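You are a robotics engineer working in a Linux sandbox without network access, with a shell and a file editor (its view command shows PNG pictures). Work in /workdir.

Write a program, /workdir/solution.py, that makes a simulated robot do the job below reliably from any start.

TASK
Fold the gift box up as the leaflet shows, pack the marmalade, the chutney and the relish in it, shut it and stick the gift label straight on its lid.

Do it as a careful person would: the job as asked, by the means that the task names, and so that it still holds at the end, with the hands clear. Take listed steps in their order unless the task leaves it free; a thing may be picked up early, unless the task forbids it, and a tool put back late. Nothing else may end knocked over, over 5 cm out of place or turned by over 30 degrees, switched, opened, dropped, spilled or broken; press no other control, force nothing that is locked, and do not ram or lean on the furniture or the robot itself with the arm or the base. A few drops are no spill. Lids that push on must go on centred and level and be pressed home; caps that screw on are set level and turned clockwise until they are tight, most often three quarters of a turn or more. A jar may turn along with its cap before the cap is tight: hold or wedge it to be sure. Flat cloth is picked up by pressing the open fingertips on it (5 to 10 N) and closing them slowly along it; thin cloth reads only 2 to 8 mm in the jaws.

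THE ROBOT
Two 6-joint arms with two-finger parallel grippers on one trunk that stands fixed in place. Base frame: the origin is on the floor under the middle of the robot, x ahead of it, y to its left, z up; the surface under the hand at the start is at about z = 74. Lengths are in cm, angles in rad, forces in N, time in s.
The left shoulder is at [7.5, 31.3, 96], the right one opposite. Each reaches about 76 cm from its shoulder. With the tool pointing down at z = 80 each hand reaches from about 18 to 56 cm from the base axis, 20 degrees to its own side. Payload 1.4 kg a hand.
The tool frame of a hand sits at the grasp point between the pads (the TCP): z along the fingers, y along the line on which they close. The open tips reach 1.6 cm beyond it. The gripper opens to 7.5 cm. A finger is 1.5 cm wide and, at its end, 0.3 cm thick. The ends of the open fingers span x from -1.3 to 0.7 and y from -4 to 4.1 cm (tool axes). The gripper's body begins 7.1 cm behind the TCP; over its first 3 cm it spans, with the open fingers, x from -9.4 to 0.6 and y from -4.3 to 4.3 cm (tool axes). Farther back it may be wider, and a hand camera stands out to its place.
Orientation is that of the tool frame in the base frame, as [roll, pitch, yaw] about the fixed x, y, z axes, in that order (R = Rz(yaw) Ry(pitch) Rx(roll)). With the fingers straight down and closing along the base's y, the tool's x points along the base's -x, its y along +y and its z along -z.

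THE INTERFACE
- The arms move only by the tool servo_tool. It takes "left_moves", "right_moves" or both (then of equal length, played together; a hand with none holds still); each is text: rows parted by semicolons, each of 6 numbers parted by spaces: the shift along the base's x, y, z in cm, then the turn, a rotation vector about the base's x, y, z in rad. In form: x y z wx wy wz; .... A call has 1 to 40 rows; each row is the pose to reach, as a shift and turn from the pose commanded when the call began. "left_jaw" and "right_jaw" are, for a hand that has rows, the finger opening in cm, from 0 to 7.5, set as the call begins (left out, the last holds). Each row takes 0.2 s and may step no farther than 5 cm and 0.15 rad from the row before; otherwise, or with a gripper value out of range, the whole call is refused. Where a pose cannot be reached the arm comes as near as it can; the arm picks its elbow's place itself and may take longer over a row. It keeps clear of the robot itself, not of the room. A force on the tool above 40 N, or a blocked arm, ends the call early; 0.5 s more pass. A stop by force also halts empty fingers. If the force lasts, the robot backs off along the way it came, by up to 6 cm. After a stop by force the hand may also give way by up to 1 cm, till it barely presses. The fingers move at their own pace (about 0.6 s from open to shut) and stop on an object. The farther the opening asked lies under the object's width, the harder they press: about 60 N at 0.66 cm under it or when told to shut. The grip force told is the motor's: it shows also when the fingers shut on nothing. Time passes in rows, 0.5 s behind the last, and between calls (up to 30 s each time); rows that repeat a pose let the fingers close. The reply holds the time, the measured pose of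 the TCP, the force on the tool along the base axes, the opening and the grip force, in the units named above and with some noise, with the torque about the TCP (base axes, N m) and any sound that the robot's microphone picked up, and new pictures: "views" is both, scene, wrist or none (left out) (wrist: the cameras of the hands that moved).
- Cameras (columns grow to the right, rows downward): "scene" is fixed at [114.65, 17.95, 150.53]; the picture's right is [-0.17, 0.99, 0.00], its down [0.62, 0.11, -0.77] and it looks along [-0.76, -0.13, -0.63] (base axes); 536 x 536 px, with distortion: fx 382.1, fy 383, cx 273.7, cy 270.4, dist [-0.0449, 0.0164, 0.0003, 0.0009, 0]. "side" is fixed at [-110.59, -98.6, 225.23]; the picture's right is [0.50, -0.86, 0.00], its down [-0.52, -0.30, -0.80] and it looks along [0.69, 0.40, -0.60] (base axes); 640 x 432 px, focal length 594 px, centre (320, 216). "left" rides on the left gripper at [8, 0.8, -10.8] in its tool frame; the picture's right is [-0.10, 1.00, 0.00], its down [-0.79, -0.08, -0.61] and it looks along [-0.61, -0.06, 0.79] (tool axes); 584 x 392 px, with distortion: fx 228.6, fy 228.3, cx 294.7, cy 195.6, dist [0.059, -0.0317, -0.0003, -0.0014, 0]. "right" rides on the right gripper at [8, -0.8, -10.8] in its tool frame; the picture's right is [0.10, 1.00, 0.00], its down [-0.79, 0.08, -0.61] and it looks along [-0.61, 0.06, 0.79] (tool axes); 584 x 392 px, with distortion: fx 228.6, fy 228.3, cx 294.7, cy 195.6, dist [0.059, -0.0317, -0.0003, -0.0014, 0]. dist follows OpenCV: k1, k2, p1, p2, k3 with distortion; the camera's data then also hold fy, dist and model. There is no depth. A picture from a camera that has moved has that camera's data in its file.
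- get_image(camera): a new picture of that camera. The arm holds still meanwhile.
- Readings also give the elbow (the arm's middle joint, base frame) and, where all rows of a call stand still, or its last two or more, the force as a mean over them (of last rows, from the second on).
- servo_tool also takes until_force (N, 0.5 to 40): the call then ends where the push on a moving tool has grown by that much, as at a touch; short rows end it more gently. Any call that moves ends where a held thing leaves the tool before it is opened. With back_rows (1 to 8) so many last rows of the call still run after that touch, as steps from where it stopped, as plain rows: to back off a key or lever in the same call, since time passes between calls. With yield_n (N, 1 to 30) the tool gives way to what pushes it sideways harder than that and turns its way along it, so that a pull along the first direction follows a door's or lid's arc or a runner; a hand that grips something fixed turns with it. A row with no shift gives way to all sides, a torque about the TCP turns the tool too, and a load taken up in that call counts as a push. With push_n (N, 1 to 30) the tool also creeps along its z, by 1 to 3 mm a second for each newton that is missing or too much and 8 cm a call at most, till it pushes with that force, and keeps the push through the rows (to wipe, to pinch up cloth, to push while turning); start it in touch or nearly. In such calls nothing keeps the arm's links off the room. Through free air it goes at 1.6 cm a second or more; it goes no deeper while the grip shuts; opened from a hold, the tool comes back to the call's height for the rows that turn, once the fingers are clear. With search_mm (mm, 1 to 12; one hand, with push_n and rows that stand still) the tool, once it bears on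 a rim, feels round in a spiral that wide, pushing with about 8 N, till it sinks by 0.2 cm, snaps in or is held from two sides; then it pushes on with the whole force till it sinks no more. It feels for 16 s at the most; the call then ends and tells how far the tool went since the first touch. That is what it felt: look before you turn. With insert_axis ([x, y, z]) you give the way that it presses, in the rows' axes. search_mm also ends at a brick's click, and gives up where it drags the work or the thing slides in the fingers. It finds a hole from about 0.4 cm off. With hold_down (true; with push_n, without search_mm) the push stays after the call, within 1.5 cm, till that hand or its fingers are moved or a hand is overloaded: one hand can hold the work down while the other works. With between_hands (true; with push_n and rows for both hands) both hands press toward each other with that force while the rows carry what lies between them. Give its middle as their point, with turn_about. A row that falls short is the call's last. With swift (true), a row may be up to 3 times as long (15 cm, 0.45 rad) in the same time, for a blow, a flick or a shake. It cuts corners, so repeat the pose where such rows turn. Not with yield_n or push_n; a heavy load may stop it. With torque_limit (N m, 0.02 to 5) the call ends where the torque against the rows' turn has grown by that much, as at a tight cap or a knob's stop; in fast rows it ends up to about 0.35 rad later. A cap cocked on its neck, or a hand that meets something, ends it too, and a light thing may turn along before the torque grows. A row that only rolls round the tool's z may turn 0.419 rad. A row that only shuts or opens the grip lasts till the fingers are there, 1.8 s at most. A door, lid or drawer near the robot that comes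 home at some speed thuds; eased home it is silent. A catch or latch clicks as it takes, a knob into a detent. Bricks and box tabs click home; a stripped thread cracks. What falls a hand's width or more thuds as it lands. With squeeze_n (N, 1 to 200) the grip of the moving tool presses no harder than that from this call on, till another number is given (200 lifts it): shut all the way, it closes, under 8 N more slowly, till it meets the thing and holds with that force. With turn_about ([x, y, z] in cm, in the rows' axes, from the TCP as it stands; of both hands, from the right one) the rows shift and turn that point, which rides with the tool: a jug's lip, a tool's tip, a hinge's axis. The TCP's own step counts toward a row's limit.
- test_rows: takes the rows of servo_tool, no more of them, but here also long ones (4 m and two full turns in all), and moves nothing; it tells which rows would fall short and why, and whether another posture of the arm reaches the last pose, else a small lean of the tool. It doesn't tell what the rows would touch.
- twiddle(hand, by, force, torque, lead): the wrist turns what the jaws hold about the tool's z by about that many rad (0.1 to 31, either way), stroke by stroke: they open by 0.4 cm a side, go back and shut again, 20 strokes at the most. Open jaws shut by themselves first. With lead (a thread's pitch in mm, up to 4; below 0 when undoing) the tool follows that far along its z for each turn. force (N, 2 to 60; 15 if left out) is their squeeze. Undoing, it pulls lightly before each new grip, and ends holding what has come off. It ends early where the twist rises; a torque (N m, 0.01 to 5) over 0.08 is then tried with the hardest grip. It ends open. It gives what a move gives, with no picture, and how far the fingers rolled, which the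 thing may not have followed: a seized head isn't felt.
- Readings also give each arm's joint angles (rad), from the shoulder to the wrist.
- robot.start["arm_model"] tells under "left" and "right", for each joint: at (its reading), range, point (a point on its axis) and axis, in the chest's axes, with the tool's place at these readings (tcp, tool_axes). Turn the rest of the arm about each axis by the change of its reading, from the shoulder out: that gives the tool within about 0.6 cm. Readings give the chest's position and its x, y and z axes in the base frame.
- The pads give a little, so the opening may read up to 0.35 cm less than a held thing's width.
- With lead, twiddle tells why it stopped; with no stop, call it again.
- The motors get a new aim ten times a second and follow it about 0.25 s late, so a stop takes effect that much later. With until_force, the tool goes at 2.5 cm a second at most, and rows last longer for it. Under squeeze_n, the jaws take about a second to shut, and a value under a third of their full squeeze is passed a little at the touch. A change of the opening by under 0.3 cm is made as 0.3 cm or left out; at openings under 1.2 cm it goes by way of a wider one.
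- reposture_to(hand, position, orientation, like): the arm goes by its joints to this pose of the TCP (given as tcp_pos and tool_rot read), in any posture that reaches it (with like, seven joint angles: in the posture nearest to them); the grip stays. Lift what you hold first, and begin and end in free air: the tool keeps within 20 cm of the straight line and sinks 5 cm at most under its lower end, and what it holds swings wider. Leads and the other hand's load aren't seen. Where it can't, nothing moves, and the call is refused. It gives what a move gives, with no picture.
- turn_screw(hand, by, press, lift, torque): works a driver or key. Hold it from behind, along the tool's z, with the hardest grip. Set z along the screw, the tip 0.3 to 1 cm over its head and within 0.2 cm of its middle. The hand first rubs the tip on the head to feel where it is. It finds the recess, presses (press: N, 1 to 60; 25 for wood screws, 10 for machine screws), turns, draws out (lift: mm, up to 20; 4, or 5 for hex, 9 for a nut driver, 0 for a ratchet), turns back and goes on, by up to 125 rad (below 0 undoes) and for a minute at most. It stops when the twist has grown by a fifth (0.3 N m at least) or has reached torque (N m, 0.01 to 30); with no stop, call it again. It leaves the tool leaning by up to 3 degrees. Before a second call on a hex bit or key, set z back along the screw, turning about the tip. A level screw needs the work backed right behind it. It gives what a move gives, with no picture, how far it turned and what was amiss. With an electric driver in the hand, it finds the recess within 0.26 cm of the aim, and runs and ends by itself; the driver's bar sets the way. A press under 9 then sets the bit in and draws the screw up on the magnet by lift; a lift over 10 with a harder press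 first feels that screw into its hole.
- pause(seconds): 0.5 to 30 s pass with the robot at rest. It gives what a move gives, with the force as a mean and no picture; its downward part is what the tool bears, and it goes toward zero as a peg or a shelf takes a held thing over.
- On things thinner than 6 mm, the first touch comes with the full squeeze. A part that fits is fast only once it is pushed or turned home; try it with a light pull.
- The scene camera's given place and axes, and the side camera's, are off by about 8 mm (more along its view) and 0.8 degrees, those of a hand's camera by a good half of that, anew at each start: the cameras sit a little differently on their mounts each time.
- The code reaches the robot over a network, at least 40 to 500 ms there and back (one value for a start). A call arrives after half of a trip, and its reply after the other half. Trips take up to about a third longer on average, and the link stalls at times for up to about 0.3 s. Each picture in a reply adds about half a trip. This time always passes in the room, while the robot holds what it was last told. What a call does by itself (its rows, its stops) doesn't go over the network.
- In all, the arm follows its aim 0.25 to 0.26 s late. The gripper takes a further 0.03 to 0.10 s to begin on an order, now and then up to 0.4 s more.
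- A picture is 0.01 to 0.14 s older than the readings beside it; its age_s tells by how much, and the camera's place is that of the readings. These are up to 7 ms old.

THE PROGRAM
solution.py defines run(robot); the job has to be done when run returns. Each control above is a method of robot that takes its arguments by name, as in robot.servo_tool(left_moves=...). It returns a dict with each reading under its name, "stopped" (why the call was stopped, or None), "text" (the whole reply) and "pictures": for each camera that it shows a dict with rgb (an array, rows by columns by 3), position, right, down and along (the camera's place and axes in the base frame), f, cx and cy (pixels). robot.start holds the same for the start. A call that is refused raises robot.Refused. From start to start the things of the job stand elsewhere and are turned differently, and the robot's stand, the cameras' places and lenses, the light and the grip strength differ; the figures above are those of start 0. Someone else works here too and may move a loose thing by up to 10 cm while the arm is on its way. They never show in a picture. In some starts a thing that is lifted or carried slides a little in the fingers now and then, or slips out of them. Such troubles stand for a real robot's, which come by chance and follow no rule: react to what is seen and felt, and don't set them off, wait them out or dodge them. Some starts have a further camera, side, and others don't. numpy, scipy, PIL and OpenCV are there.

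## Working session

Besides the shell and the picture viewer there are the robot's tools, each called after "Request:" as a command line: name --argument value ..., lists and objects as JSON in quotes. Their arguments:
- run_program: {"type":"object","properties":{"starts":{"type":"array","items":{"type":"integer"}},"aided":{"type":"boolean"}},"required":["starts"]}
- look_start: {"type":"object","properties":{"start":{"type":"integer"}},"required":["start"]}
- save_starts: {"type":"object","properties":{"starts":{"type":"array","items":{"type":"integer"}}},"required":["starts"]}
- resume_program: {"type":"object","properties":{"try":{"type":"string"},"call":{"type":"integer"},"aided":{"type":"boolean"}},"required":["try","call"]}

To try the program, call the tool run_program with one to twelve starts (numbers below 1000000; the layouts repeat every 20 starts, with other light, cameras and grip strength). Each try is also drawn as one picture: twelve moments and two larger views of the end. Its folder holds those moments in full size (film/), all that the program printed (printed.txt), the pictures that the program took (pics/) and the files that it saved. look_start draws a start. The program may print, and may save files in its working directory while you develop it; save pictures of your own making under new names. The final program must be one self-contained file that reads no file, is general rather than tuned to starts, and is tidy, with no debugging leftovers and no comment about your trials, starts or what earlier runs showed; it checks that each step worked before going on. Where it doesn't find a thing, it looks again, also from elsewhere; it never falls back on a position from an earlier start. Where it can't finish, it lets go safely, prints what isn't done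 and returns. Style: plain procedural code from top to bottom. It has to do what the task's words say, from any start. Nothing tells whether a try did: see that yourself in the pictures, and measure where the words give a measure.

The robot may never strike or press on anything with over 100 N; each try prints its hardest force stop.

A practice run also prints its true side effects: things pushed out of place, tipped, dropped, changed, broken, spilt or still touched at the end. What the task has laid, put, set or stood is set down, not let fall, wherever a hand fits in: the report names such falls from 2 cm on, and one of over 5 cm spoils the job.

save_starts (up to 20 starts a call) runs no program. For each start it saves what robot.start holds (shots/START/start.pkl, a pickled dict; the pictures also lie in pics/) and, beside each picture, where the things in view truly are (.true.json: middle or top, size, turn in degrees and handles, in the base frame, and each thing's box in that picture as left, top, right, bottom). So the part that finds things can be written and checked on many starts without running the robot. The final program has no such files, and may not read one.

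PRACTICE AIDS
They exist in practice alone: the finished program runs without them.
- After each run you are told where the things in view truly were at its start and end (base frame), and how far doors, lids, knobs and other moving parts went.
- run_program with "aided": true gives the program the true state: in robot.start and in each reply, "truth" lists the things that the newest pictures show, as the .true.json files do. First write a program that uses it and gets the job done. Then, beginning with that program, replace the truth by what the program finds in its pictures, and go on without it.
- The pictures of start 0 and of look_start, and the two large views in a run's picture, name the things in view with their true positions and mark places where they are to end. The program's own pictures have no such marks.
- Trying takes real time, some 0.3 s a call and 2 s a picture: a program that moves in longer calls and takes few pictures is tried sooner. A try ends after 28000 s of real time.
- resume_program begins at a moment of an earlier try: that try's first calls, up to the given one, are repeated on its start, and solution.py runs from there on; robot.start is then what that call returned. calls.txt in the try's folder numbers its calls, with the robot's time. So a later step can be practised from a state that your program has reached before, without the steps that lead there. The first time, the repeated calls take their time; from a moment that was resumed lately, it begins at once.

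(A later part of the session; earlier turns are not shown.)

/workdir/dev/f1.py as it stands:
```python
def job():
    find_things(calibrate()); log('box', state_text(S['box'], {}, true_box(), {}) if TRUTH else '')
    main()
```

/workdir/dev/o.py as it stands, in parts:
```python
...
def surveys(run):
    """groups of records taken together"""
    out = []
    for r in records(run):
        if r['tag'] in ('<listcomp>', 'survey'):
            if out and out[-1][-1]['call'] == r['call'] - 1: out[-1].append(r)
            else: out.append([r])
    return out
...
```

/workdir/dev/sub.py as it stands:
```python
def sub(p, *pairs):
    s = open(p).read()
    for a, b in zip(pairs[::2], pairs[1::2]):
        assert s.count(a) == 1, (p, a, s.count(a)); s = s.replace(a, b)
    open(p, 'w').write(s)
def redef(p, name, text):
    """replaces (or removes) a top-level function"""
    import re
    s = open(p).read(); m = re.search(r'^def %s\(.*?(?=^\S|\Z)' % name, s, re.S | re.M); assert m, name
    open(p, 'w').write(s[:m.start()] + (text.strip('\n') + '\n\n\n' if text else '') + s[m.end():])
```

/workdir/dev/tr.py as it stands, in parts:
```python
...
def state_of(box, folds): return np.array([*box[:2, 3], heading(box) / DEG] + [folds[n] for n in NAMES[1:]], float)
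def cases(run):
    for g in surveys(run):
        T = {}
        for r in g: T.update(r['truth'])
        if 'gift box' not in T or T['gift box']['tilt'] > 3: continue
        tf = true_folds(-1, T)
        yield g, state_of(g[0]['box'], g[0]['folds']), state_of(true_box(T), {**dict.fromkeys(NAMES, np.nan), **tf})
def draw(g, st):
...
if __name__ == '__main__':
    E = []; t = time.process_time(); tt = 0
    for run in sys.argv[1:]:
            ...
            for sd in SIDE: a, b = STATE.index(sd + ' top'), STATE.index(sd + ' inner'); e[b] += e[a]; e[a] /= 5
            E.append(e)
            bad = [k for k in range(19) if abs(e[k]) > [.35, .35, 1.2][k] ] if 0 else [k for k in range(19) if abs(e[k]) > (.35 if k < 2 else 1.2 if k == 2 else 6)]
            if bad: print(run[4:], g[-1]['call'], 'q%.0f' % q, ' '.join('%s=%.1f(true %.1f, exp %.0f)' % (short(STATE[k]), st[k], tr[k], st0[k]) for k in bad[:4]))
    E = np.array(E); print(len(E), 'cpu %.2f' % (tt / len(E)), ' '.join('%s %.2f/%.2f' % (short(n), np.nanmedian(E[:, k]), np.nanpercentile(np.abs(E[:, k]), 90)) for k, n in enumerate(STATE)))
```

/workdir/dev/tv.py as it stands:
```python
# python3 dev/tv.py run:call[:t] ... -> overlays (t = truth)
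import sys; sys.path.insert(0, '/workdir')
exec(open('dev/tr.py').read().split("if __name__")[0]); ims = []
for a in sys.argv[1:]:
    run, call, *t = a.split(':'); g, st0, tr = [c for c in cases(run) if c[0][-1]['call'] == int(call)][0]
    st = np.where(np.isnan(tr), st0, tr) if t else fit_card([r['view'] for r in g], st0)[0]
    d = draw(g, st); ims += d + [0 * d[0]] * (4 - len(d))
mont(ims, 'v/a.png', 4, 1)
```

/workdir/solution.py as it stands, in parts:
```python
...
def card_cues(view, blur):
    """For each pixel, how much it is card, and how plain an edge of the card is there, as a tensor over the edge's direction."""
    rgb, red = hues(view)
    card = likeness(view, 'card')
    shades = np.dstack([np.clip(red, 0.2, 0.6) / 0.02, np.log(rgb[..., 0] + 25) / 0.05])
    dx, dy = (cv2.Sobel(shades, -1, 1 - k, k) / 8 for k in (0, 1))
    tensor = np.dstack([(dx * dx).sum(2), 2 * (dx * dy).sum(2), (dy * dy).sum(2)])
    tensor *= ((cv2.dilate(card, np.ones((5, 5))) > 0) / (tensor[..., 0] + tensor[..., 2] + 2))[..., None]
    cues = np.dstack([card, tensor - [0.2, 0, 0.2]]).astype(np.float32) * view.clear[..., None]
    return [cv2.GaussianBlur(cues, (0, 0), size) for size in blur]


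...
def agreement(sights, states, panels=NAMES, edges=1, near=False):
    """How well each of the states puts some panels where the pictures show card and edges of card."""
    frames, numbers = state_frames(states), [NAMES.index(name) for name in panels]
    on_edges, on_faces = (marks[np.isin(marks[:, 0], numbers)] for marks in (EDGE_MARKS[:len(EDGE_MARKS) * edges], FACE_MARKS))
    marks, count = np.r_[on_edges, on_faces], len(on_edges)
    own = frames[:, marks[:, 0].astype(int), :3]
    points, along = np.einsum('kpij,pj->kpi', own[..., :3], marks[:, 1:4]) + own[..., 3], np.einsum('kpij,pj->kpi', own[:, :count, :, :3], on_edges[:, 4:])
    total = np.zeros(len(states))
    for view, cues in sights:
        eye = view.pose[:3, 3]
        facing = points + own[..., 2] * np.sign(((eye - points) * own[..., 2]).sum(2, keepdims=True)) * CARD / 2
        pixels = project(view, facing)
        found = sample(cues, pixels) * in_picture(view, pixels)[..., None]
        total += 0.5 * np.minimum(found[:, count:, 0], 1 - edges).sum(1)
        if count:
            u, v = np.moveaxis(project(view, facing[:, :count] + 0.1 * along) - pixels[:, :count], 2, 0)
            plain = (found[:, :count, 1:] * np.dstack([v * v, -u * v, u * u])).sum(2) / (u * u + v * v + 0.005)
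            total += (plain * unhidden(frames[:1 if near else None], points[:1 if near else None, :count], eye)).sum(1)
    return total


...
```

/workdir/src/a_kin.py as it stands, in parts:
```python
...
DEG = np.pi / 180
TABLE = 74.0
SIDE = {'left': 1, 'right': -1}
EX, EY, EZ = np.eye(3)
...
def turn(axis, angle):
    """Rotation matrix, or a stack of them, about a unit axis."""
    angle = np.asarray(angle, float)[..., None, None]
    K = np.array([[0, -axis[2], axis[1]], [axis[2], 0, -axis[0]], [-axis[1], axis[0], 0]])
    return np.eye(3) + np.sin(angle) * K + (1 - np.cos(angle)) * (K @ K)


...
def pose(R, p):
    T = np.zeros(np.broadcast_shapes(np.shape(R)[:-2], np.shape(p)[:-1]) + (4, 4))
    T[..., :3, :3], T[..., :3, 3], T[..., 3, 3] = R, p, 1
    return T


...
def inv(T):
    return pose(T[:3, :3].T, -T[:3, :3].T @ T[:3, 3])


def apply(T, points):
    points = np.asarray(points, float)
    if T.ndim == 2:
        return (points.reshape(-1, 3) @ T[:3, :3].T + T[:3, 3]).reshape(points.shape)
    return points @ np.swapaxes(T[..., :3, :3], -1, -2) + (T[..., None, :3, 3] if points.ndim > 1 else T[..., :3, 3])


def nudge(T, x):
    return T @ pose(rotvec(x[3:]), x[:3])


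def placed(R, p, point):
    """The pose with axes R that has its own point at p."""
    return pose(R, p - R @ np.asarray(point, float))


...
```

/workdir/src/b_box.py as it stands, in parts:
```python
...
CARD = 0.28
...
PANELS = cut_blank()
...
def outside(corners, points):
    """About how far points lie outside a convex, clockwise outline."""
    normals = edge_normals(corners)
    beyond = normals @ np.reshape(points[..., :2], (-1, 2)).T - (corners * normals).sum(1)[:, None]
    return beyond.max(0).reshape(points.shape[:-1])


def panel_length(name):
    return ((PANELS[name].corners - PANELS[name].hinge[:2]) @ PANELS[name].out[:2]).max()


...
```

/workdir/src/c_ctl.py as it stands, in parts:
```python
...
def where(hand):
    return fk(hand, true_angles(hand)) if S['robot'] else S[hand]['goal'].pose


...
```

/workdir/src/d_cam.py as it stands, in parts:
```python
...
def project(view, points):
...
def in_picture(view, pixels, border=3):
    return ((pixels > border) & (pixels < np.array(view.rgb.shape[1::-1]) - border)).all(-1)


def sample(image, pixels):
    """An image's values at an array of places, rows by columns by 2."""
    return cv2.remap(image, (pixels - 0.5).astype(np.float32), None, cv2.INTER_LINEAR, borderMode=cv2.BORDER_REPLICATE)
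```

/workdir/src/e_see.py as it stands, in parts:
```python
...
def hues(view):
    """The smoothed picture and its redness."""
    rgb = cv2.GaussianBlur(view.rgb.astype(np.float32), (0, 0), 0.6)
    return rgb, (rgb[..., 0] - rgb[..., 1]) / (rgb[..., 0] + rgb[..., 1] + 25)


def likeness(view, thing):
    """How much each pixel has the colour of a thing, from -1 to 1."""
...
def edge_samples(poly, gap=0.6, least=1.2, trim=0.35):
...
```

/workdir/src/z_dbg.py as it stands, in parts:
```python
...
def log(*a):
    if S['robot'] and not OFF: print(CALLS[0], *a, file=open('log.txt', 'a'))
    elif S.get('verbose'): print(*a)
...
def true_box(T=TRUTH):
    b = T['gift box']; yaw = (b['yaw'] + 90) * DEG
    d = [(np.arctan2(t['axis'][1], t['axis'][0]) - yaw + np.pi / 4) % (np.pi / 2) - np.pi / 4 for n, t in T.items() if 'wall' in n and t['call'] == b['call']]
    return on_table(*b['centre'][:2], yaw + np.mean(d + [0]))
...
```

View /workdir/v/a.png

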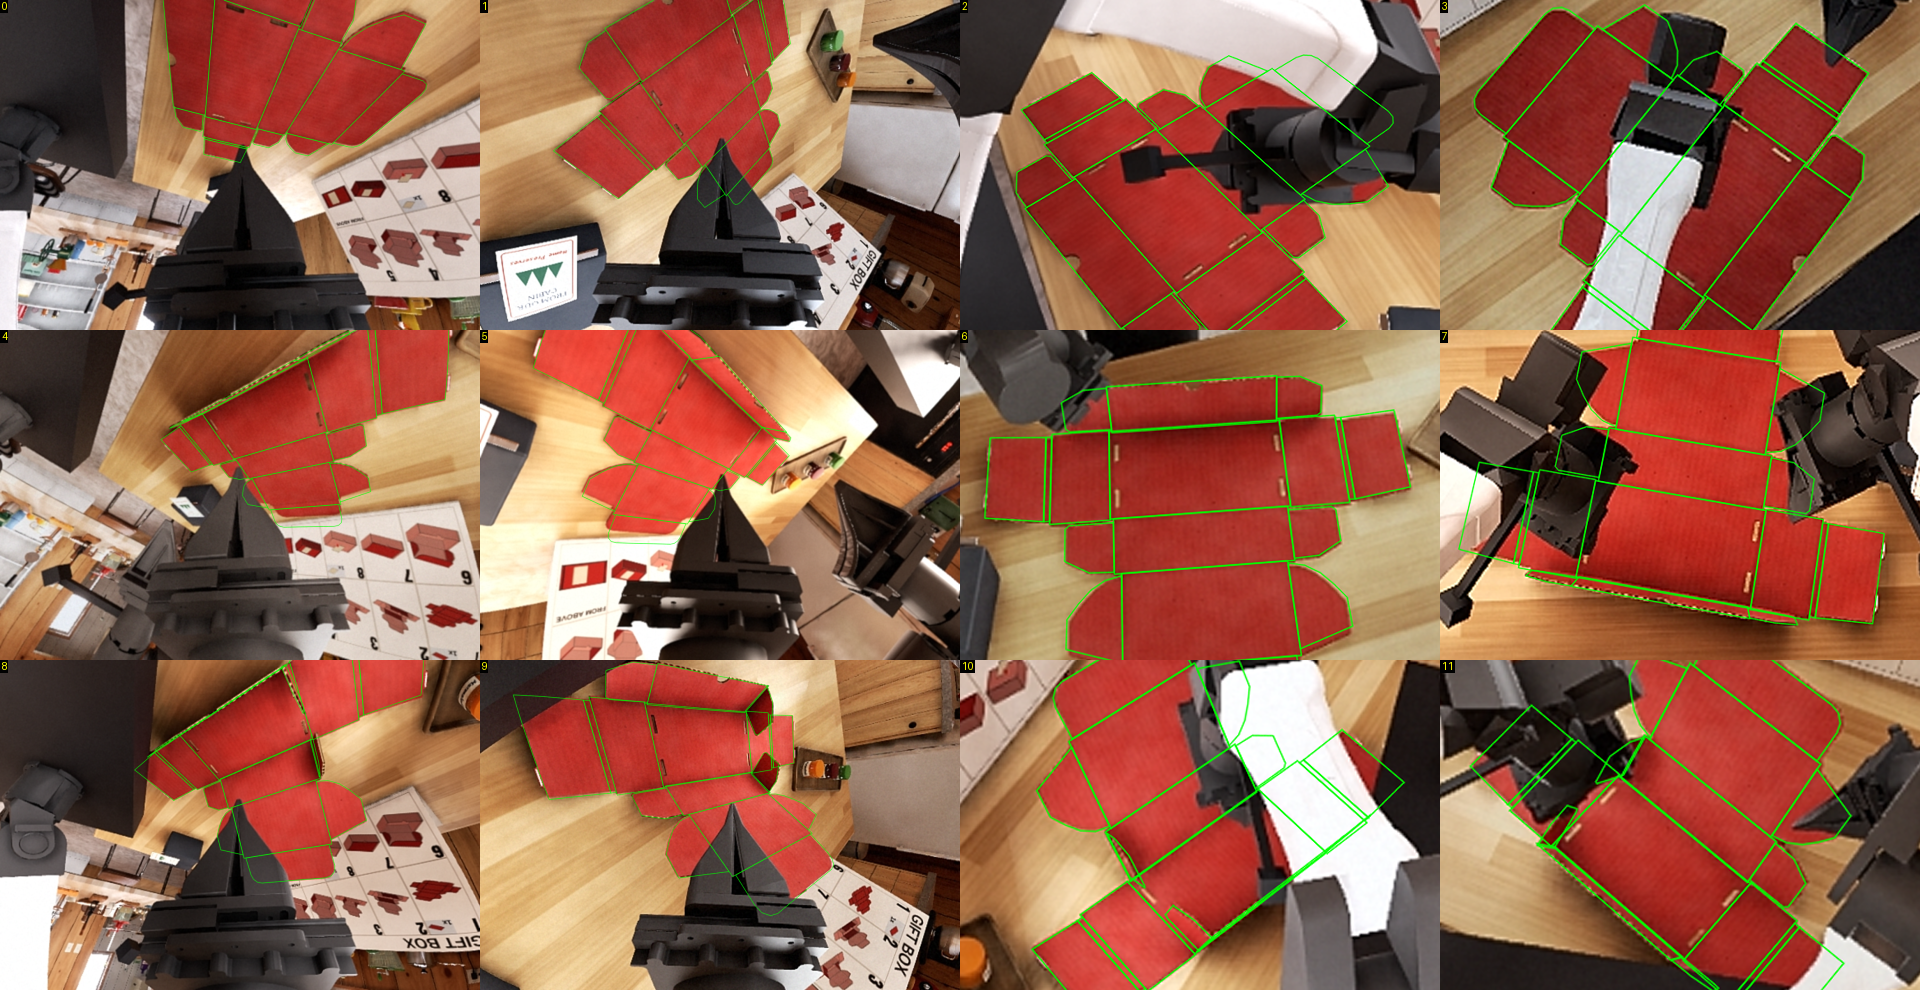

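```bash
cd /workdir && export OMP_NUM_THREADS=1 && cat > src/f_track.py <<'E'
# ---------------------------------------------------------------- following the card
# A state of the card: x, y, the base's turn and each further panel's fold, in degrees.

NAMES = list(PANELS)
STATE = ['x', 'y'] + NAMES


def card_marks():
    """Points on the cut edges and points within the panels: the panel's number, the place and the way out of the panel."""
    edges, faces = [], []
    for k, (name, panel) in enumerate(PANELS.items()):
        points, normals = edge_samples(panel.corners, 0.9, 1, 0.4)
        kin = [PANELS[near].corners for near in PANELS if near == panel.parent or PANELS[near].parent == name]
        cut = np.min([outside(corners, points + 0.2 * normals) for corners in kin], 0) > 0
        edges += [(k, *point, CARD / 2, *normal, 0) for point, normal in zip(points[cut], normals[cut])]
        faces += [(k, *point, CARD / 2, 0, 0, 0) for depth in (0.7, 2.5) for point in (points - depth * normals)[cut][::2] if outside(panel.corners, point) < -0.6]
    return np.array(edges), np.array(faces)


EDGE_MARKS, FACE_MARKS = card_marks()


def card_cues(view):
    """For each pixel, how much it is card, and how plain an edge of the card is there, as a tensor over the edge's direction."""
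    rgb, red = hues(view)
    card = likeness(view, 'card')
    shades = np.dstack([np.clip(red, 0.2, 0.6) / 0.02, np.log(rgb[..., 0] + 25) / 0.05])
    dx, dy = (cv2.Sobel(shades, -1, 1 - k, k) / 8 for k in (0, 1))
    tensor = np.dstack([(dx * dx).sum(2), 2 * (dx * dy).sum(2), (dy * dy).sum(2)])
    tensor *= ((cv2.dilate(card, np.ones((5, 5))) > 0) / (tensor[..., 0] + tensor[..., 2] + 2))[..., None]
    return np.dstack([card, tensor - [0.2, 0, 0.2]]).astype(np.float32) * view.clear[..., None]


def state_frames(states):
    frames = {'base': pose(turn(EZ, states[:, 2] * DEG), states[:, :3] * [1, 1, 0] + TABLE * EZ)}
    for name, angles in zip(NAMES[1:], states.T[3:]):
        panel = PANELS[name]
        frames[name] = frames[panel.parent] @ placed(turn([panel.out[1], -panel.out[0], 0], angles * DEG), panel.hinge, panel.hinge)
    return np.stack(list(frames.values()), 1)


def place_marks(frames, marks, eye):
    """Where the marks lie on the faces that are turned to an eye, the ways out of the panels and the faces' normals."""
    own = frames[:, marks[:, 0].astype(int), :3]
    points, out = (np.einsum('kpij,pj->kpi', own[..., :3], part) for part in (marks[:, 1:4], marks[:, 4:]))
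    facing = own[..., 2] * np.sign(((eye - points - own[..., 3]) * own[..., 2]).sum(2, keepdims=True))
    return points + own[..., 3] + facing * CARD / 2, out, facing


def across_edges(view, points, out, facing):
    """The marks' pixels, and the ways in the picture that lead straight out over their edges."""
    pixels = project(view, points)
    along = project(view, points + 0.1 * np.cross(facing, out)) - pixels
    return pixels, along[..., ::-1] * [-1, 1] / np.sqrt((along ** 2).sum(-1, keepdims=True) + 0.003)


def unhidden(frames, points, eye):
    """Which points no panel hides from an eye."""
    seen = np.ones(points.shape[:2], bool)
    for panel, back in zip(PANELS.values(), np.linalg.inv(frames).swapaxes(0, 1)):
        far, near = apply(back, points), apply(back, eye[None])
        above, eye_above = far[..., 2:] - CARD / 2, near[..., 2:] - CARD / 2
        behind = (above * np.sign(eye_above) < -0.1)[..., 0]
        seen[behind] &= outside(panel.corners, (far + (near - far) * above / (above - eye_above + 1e-9))[behind]) > 0.1
    return seen


def agreement(sights, states, panels=NAMES, edges=True, alike=False):
    """How well each of the states puts some panels where the pictures show card and edges of card."""
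    frames, numbers = state_frames(states), [NAMES.index(name) for name in panels]
    on_edges, on_faces = (marks[np.isin(marks[:, 0], numbers)] for marks in (EDGE_MARKS, FACE_MARKS))
    total, own = np.zeros(len(states)), slice(1 if alike else None)
    for view, cues in sights:
        eye = view.pose[:3, 3]
        points = place_marks(frames, on_faces, eye)[0]
        pixels = project(view, points)
        total += (0.5 * np.minimum(sample(cues, pixels)[..., 0], not edges) * in_picture(view, pixels) + np.minimum(points[..., 2] - TABLE - 0.2, 0)).sum(1)
        if edges:
            marks = place_marks(frames, on_edges, eye)
            pixels, ways = across_edges(view, *marks)
            plain = (sample(cues, pixels)[..., 1:] * ways[..., [0, 0, 1]] * ways[..., [0, 1, 1]]).sum(2)
            total += (plain * in_picture(view, pixels) * unhidden(frames[own], marks[0][own], eye)).sum(1)
    return total


def varied(state, names, changes):
    states = np.tile(state, (len(changes) + 1, 1))
    states[1:, [STATE.index(name) for name in names]] += changes
    return states


def seek_pose(sights, state, sizes, reach=1, **options):
    for size in sizes:
        states = varied(state, STATE[:3], size * np.mgrid[(slice(-reach, reach + 1),) * 3].reshape(3, -1).T * [1, 1, 2.5])
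        state = states[agreement(sights, states, alike=True, **options).argmax()]
    return state


def seek_folds(sights, state, expected):
    for name in filter(lambda name: 'top' not in name, NAMES[1:]):
        flaps = [flap for flap in NAMES if PANELS[flap].parent == name and not PANELS[flap].out @ PANELS[name].out]
        creases, angles = [name], np.arange(-60, 181 if 'inner' in name else 140, 20 / panel_length(name))[:, None]
        if 'inner' in name:
            creases, angles = [name, PANELS[name].parent], angles * [1, 0] + np.interp(angles, [45, 180], [0, 90]) * [-1, 1]
        states = varied(state, creases, angles - [state[STATE.index(crease)] for crease in creases])
        doubt = np.log1p(((states - expected)[:, 3:] / 10) ** 2).sum(1)
        state = states[np.argmax(agreement(sights, states, [name] + flaps) - 0.25 * doubt)]
    return state


def edge_offsets(view, pixels, ways, reach):
    """How far out from each pixel the card's red ends, and how plainly, up to 1."""
    steps = np.arange(-2 * reach, 2 * reach + 0.1, 0.5)
    red = np.clip(sample(hues(view)[1], pixels[:, None] + steps[:, None] * ways[:, None]), 0.1, 0.55)
    middles = steps[1:-1]
    falls = np.maximum(red[:, :-2] - red[:, 2:], 0)
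    peaks = middles[(falls * np.exp(-0.5 * (middles / reach) ** 2)).argmax(1)]
    falls = (falls * (np.abs(middles - peaks[:, None]) < 1.2)) ** 2 + 1e-9
    return falls @ middles / falls.sum(1), np.clip(np.sqrt(falls.max(1)) / 0.04 - 1, 0, 1) * in_picture(view, pixels) * sample(view.clear, pixels[None])[0]


def refine_card(views, state):
    """Fits a state and the cameras' poses closely to the card's edges; gives it and the share of the edges in sight that were found."""
    first, count, tweaks = state, len(state), np.zeros((len(views), 6))
    doubts = np.ravel([[0.12] * 3 + [0.25 * DEG] * 3 if view.name in SIDE else [0.12] * 3 + [0.03 * DEG] * 3 for view in views])
    for reach in (3, 2.5, 2, 1.5, 1.5):
        frames, rows, misses, shares = state_frames(varied(state, STATE, 0.02 * np.eye(count))), [], [], []
        for k, view in enumerate(views):
            view = view._replace(pose=nudge(view.pose, tweaks[k]))
            marks = place_marks(frames, EDGE_MARKS, view.pose[:3, 3])
            pixels, ways = across_edges(view, *marks)
            slopes = np.zeros((count + tweaks.size, len(EDGE_MARKS), 2))
            slopes[:count] = (pixels[1:] - pixels[0]) / 0.02
            slopes[count + 6 * k:][:6] = [(project(view._replace(pose=nudge(view.pose, step)), marks[0][0]) - pixels[0]) / 1e-4 for step in 1e-4 * np.eye(6)]
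            seen = unhidden(frames[:1], marks[0][:1], view.pose[:3, 3])[0] & (np.ptp(marks[2], axis=0).max(1) < 0.5)
            offsets, plain = edge_offsets(view, pixels[0], ways[0], reach)
            weights = seen * plain / (1 + (3 * offsets / reach) ** 2)
            rows.append(((slopes * ways[0]).sum(2) * np.sqrt(weights)).T)
            misses.append(offsets * np.sqrt(weights))
            shares.append([weights.sum(), (seen * in_picture(view, pixels[0]) * sample(view.clear, pixels[:1])[0]).sum() + 1])
        flat = (np.abs(state) < 4) & (np.arange(count) > 2)
        spreads = np.r_[np.where(flat, 0.5, 15), doubts]
        wanted = np.r_[first * ~flat - state, -tweaks.ravel()]
        change = np.linalg.lstsq(np.concatenate(rows + [np.diag(1 / spreads)]), np.concatenate(misses + [wanted / spreads]), rcond=None)[0]
        state, tweaks = state + change[:count], tweaks + change[count:].reshape(-1, 6)
    return state, np.divide(*np.sum(shares, 0))


def fit_card(views, guesses):
    """The state of the card that the views show, sought from each guess in turn till one fits well, and how well it fits."""
    cues = list(map(card_cues, views))
    rough, coarse = ([(view, cv2.GaussianBlur(cue, (0, 0), blur)) for view, cue in zip(views, cues)] for blur in (4, 1.6))
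    found = []
    for guess in guesses:
        for moved in (False, True):
            state = seek_pose(rough, seek_pose(rough, guess, [3], 4, edges=False), [1.5, 1.5, 0.7], edges=False) if moved else guess
            for _ in range(2):
                state = seek_folds(coarse, seek_pose(coarse, seek_pose(coarse, state, [0.6], 2), [0.3]), guess)
            found.append(refine_card(views, state))
            if found[-1][1] > 0.55:
                return found[-1]
    return max(found, key=lambda one: one[1])


E
sed -i 's/fit_card(\[r\[.view.\] for r in g\], st0)/fit_card([r["view"] for r in g], [st0])/; s/q%.0f/q%.2f/; s/E.append(e)/E.append(e); Q.append(q)/; s/E = \[\]; t/E = []; Q = []; t/; s/print(len(E), /print(len(E), np.percentile(Q, [0, 10, 50, 90]), /' dev/tr.py dev/tv.py
./mk dev/f1.py; python3 dev/tr.py 099_start{0,1,2} > /tmp/a.txt & python3 dev/tr.py 099_start{5,9,15}; wait; cat /tmp/a.txt
```

```text
start9 326 q0.54 ri=0.6(true 10.8, exp 11)
start9 358 q0.58 ri=0.1(true 10.8, exp 11)
start9 376 q0.61 ri=0.1(true 10.8, exp 11)
start9 395 q0.60 ri=0.1(true 10.8, exp 11)
start15 236 q0.63 ri=0.1(true 12.1, exp 12)
start15 329 q0.56 tuck=-0.1(true -6.5, exp -6)
start15 371 q0.57 tuck=-0.1(true -6.5, exp -6)
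start15 392 q0.57 tuck=-0.1(true -6.5, exp -6) ri=0.0(true 12.1, exp 12)
42 [0.51 0.57 0.61 0.68] cpu 0.69 x 0.05/0.22 y -0.03/0.16 base -0.08/0.30 front 0.34/2.93 back -0.16/1.41 lid -0.06/4.03 tuck 1.87/6.41 lfe 0.97/2.16 lbe -0.14/0.17 lw -0.03/0.06 lo -0.06/0.15 lt -0.04/0.06 li -0.28/0.99 rfe 0.86/1.34 rbe -0.07/1.23 rw -0.00/1.16 ro -0.00/3.89 rt -0.02/0.08 ri -0.27/10.51
start0 123 q0.57 li=0.6(true 8.7, exp 10)
start1 360 q0.47 lid=0.5(true 7.9, exp 8) tuck=-8.6(true -16.7, exp -17)
start1 464 q0.39 x=41.3(true 41.7, exp 41) rfe=104.4(true -1.4, exp 82) ro=35.8(true -0.0, exp 0) rt=87.0(true 0.2, exp 0)
start1 500 q0.40 lid=0.3(true 6.8, exp -21)
start1 553 q0.32 x=40.5(true 41.1, exp 41) y=-7.0(true -7.4, exp -7) front=87.6(true 75.7, exp 90) back=47.4(true 55.3, exp 90)
start1 589 q0.25 x=40.6(true 41.4, exp 41) y=-7.0(true -7.4, exp -7) front=89.0(true 75.7, exp 90) lw=-28.7(true 0.0, exp 0)
start2 210 q0.60 rfe=0.0(true -6.1, exp 0)
start2 352 q0.49 tuck=0.2(true -5.9, exp -6)
start2 371 q0.49 tuck=0.1(true -5.9, exp -6)
start2 486 q0.11 x=39.2(true 35.8, exp 40) y=-2.1(true -3.4, exp 0) base=-12.9(true -27.3, exp -8) back=105.8(true 56.3, exp 92)
58 [0.11 0.45 0.53 0.66] cpu 0.98 x -0.06/0.17 y 0.11/0.19 base 0.07/0.35 front 0.04/2.29 back -0.17/4.00 lid 0.84/4.54 tuck 1.64/6.05 lfe 1.36/3.98 lbe 0.85/1.57 lw 0.02/0.27 lo -0.16/0.26 lt -0.00/0.31 li 0.19/29.08 rfe 0.94/3.25 rbe 0.61/1.99 rw 0.94/1.34 ro -0.04/0.27 rt 0.00/0.08 ri -0.17/1.75
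```

```bash
cd /workdir && export OMP_NUM_THREADS=1 && cat > dev/e.py <<'E'
exec(open('dev/sub.py').read())
sub('src/f_track.py', "flat = (np.abs(state) < 4) & (np.arange(count) > 2)", "flat = (np.abs(state) < 3) & (np.arange(count) > 2) & ((reach < 2) | (np.abs(guess) < 3))",
 "def refine_card(views, state):", "def refine_card(views, state, guess):",
 "first, count, tweaks = state, len(state)", "first, count, tweaks = np.where(np.abs(guess - state) < 15, guess, state), len(state)",
 """    for guess in guesses:
        for moved in (False, True):
            state = seek_pose(rough, seek_pose(rough, guess, [3], 4, edges=False), [1.5, 1.5, 0.7], edges=False) if moved else guess
            for _ in range(2):
                state = seek_folds(coarse, seek_pose(coarse, seek_pose(coarse, state, [0.6], 2), [0.3]), guess)
            found.append(refine_card(views, state))
""", """    for moved in (0.6, 3, 0):
        for guess in guesses:
            state = seek_pose(rough, seek_pose(rough, guess, [3], 4, edges=False), [1.5, 1.5, 0.7], edges=False) if moved > 1 else guess
            state = seek_folds(coarse, seek_pose(coarse, state, [0.6] * bool(moved), 2), guess)
            found.append(refine_card(views, seek_folds(coarse, seek_pose(coarse, state, [0.5, 0.25]), guess), guess))
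""")
sub('dev/tr.py', "    for g in surveys(run):\n", "    last = None\n    for g in surveys(run):\n", "        yield g, state_of(g[0]['box'], g[0]['folds']), state_of(true_box(T), {**dict.fromkeys(NAMES, np.nan), **tf})",
"""        st0, tr = state_of(g[0]['box'], g[0]['folds']), state_of(true_box(T), {**dict.fromkeys(NAMES, np.nan), **tf})
        g[0]['guesses'] = [st0] + ([] if last is None else [last]); last = np.where(np.isnan(tr), st0, tr)
        yield g, st0, tr""", "[st0])", "g[0]['guesses'])")
sub('dev/tv.py', "[st0])", "g[0]['guesses'])")
E
python3 dev/e.py; ./mk dev/f1.py; python3 dev/tr.py 099_start{0,1,2} > /tmp/a.txt & python3 dev/tr.py 099_start{5,9,15}; wait; cat /tmp/a.txt
```

```text
42 [0.51 0.58 0.62 0.68] cpu 0.83 x 0.05/0.22 y -0.03/0.16 base -0.06/0.27 front 0.31/3.08 back -0.19/0.51 lid -0.04/1.88 tuck 0.64/1.89 lfe 0.97/1.99 lbe -0.14/0.17 lw -0.02/0.06 lo -0.06/0.18 lt -0.04/0.06 li -0.33/0.96 rfe 0.85/1.31 rbe -0.08/1.22 rw -0.01/1.33 ro -0.03/0.15 rt -0.02/0.08 ri -0.08/0.81
start0 104 q0.57 ro=72.6(true 0.0, exp 0) rt=88.6(true 0.1, exp -0) ri=91.7(true 14.0, exp 14)
start1 464 q0.52 ro=8.0(true -0.0, exp 0) ri=0.0(true 13.0, exp 13)
start2 210 q0.60 rfe=0.0(true -6.1, exp 0)
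start2 486 q0.09 x=38.9(true 35.8, exp 40) y=-2.3(true -3.4, exp 0) base=-12.4(true -27.3, exp -8) back=103.7(true 56.3, exp 92)
58 [0.09 0.49 0.55 0.66] cpu 2.05 x -0.06/0.14 y 0.11/0.18 base 0.07/0.32 front 0.02/1.01 back -0.38/1.65 lid 1.35/2.44 tuck 1.18/2.73 lfe 1.17/3.08 lbe 0.87/1.72 lw 0.05/0.30 lo -0.17/0.27 lt -0.00/0.21 li 0.26/29.72 rfe 0.92/3.08 rbe 0.70/1.94 rw 0.94/1.42 ro -0.03/0.18 rt -0.00/0.08 ri -0.36/2.49
```

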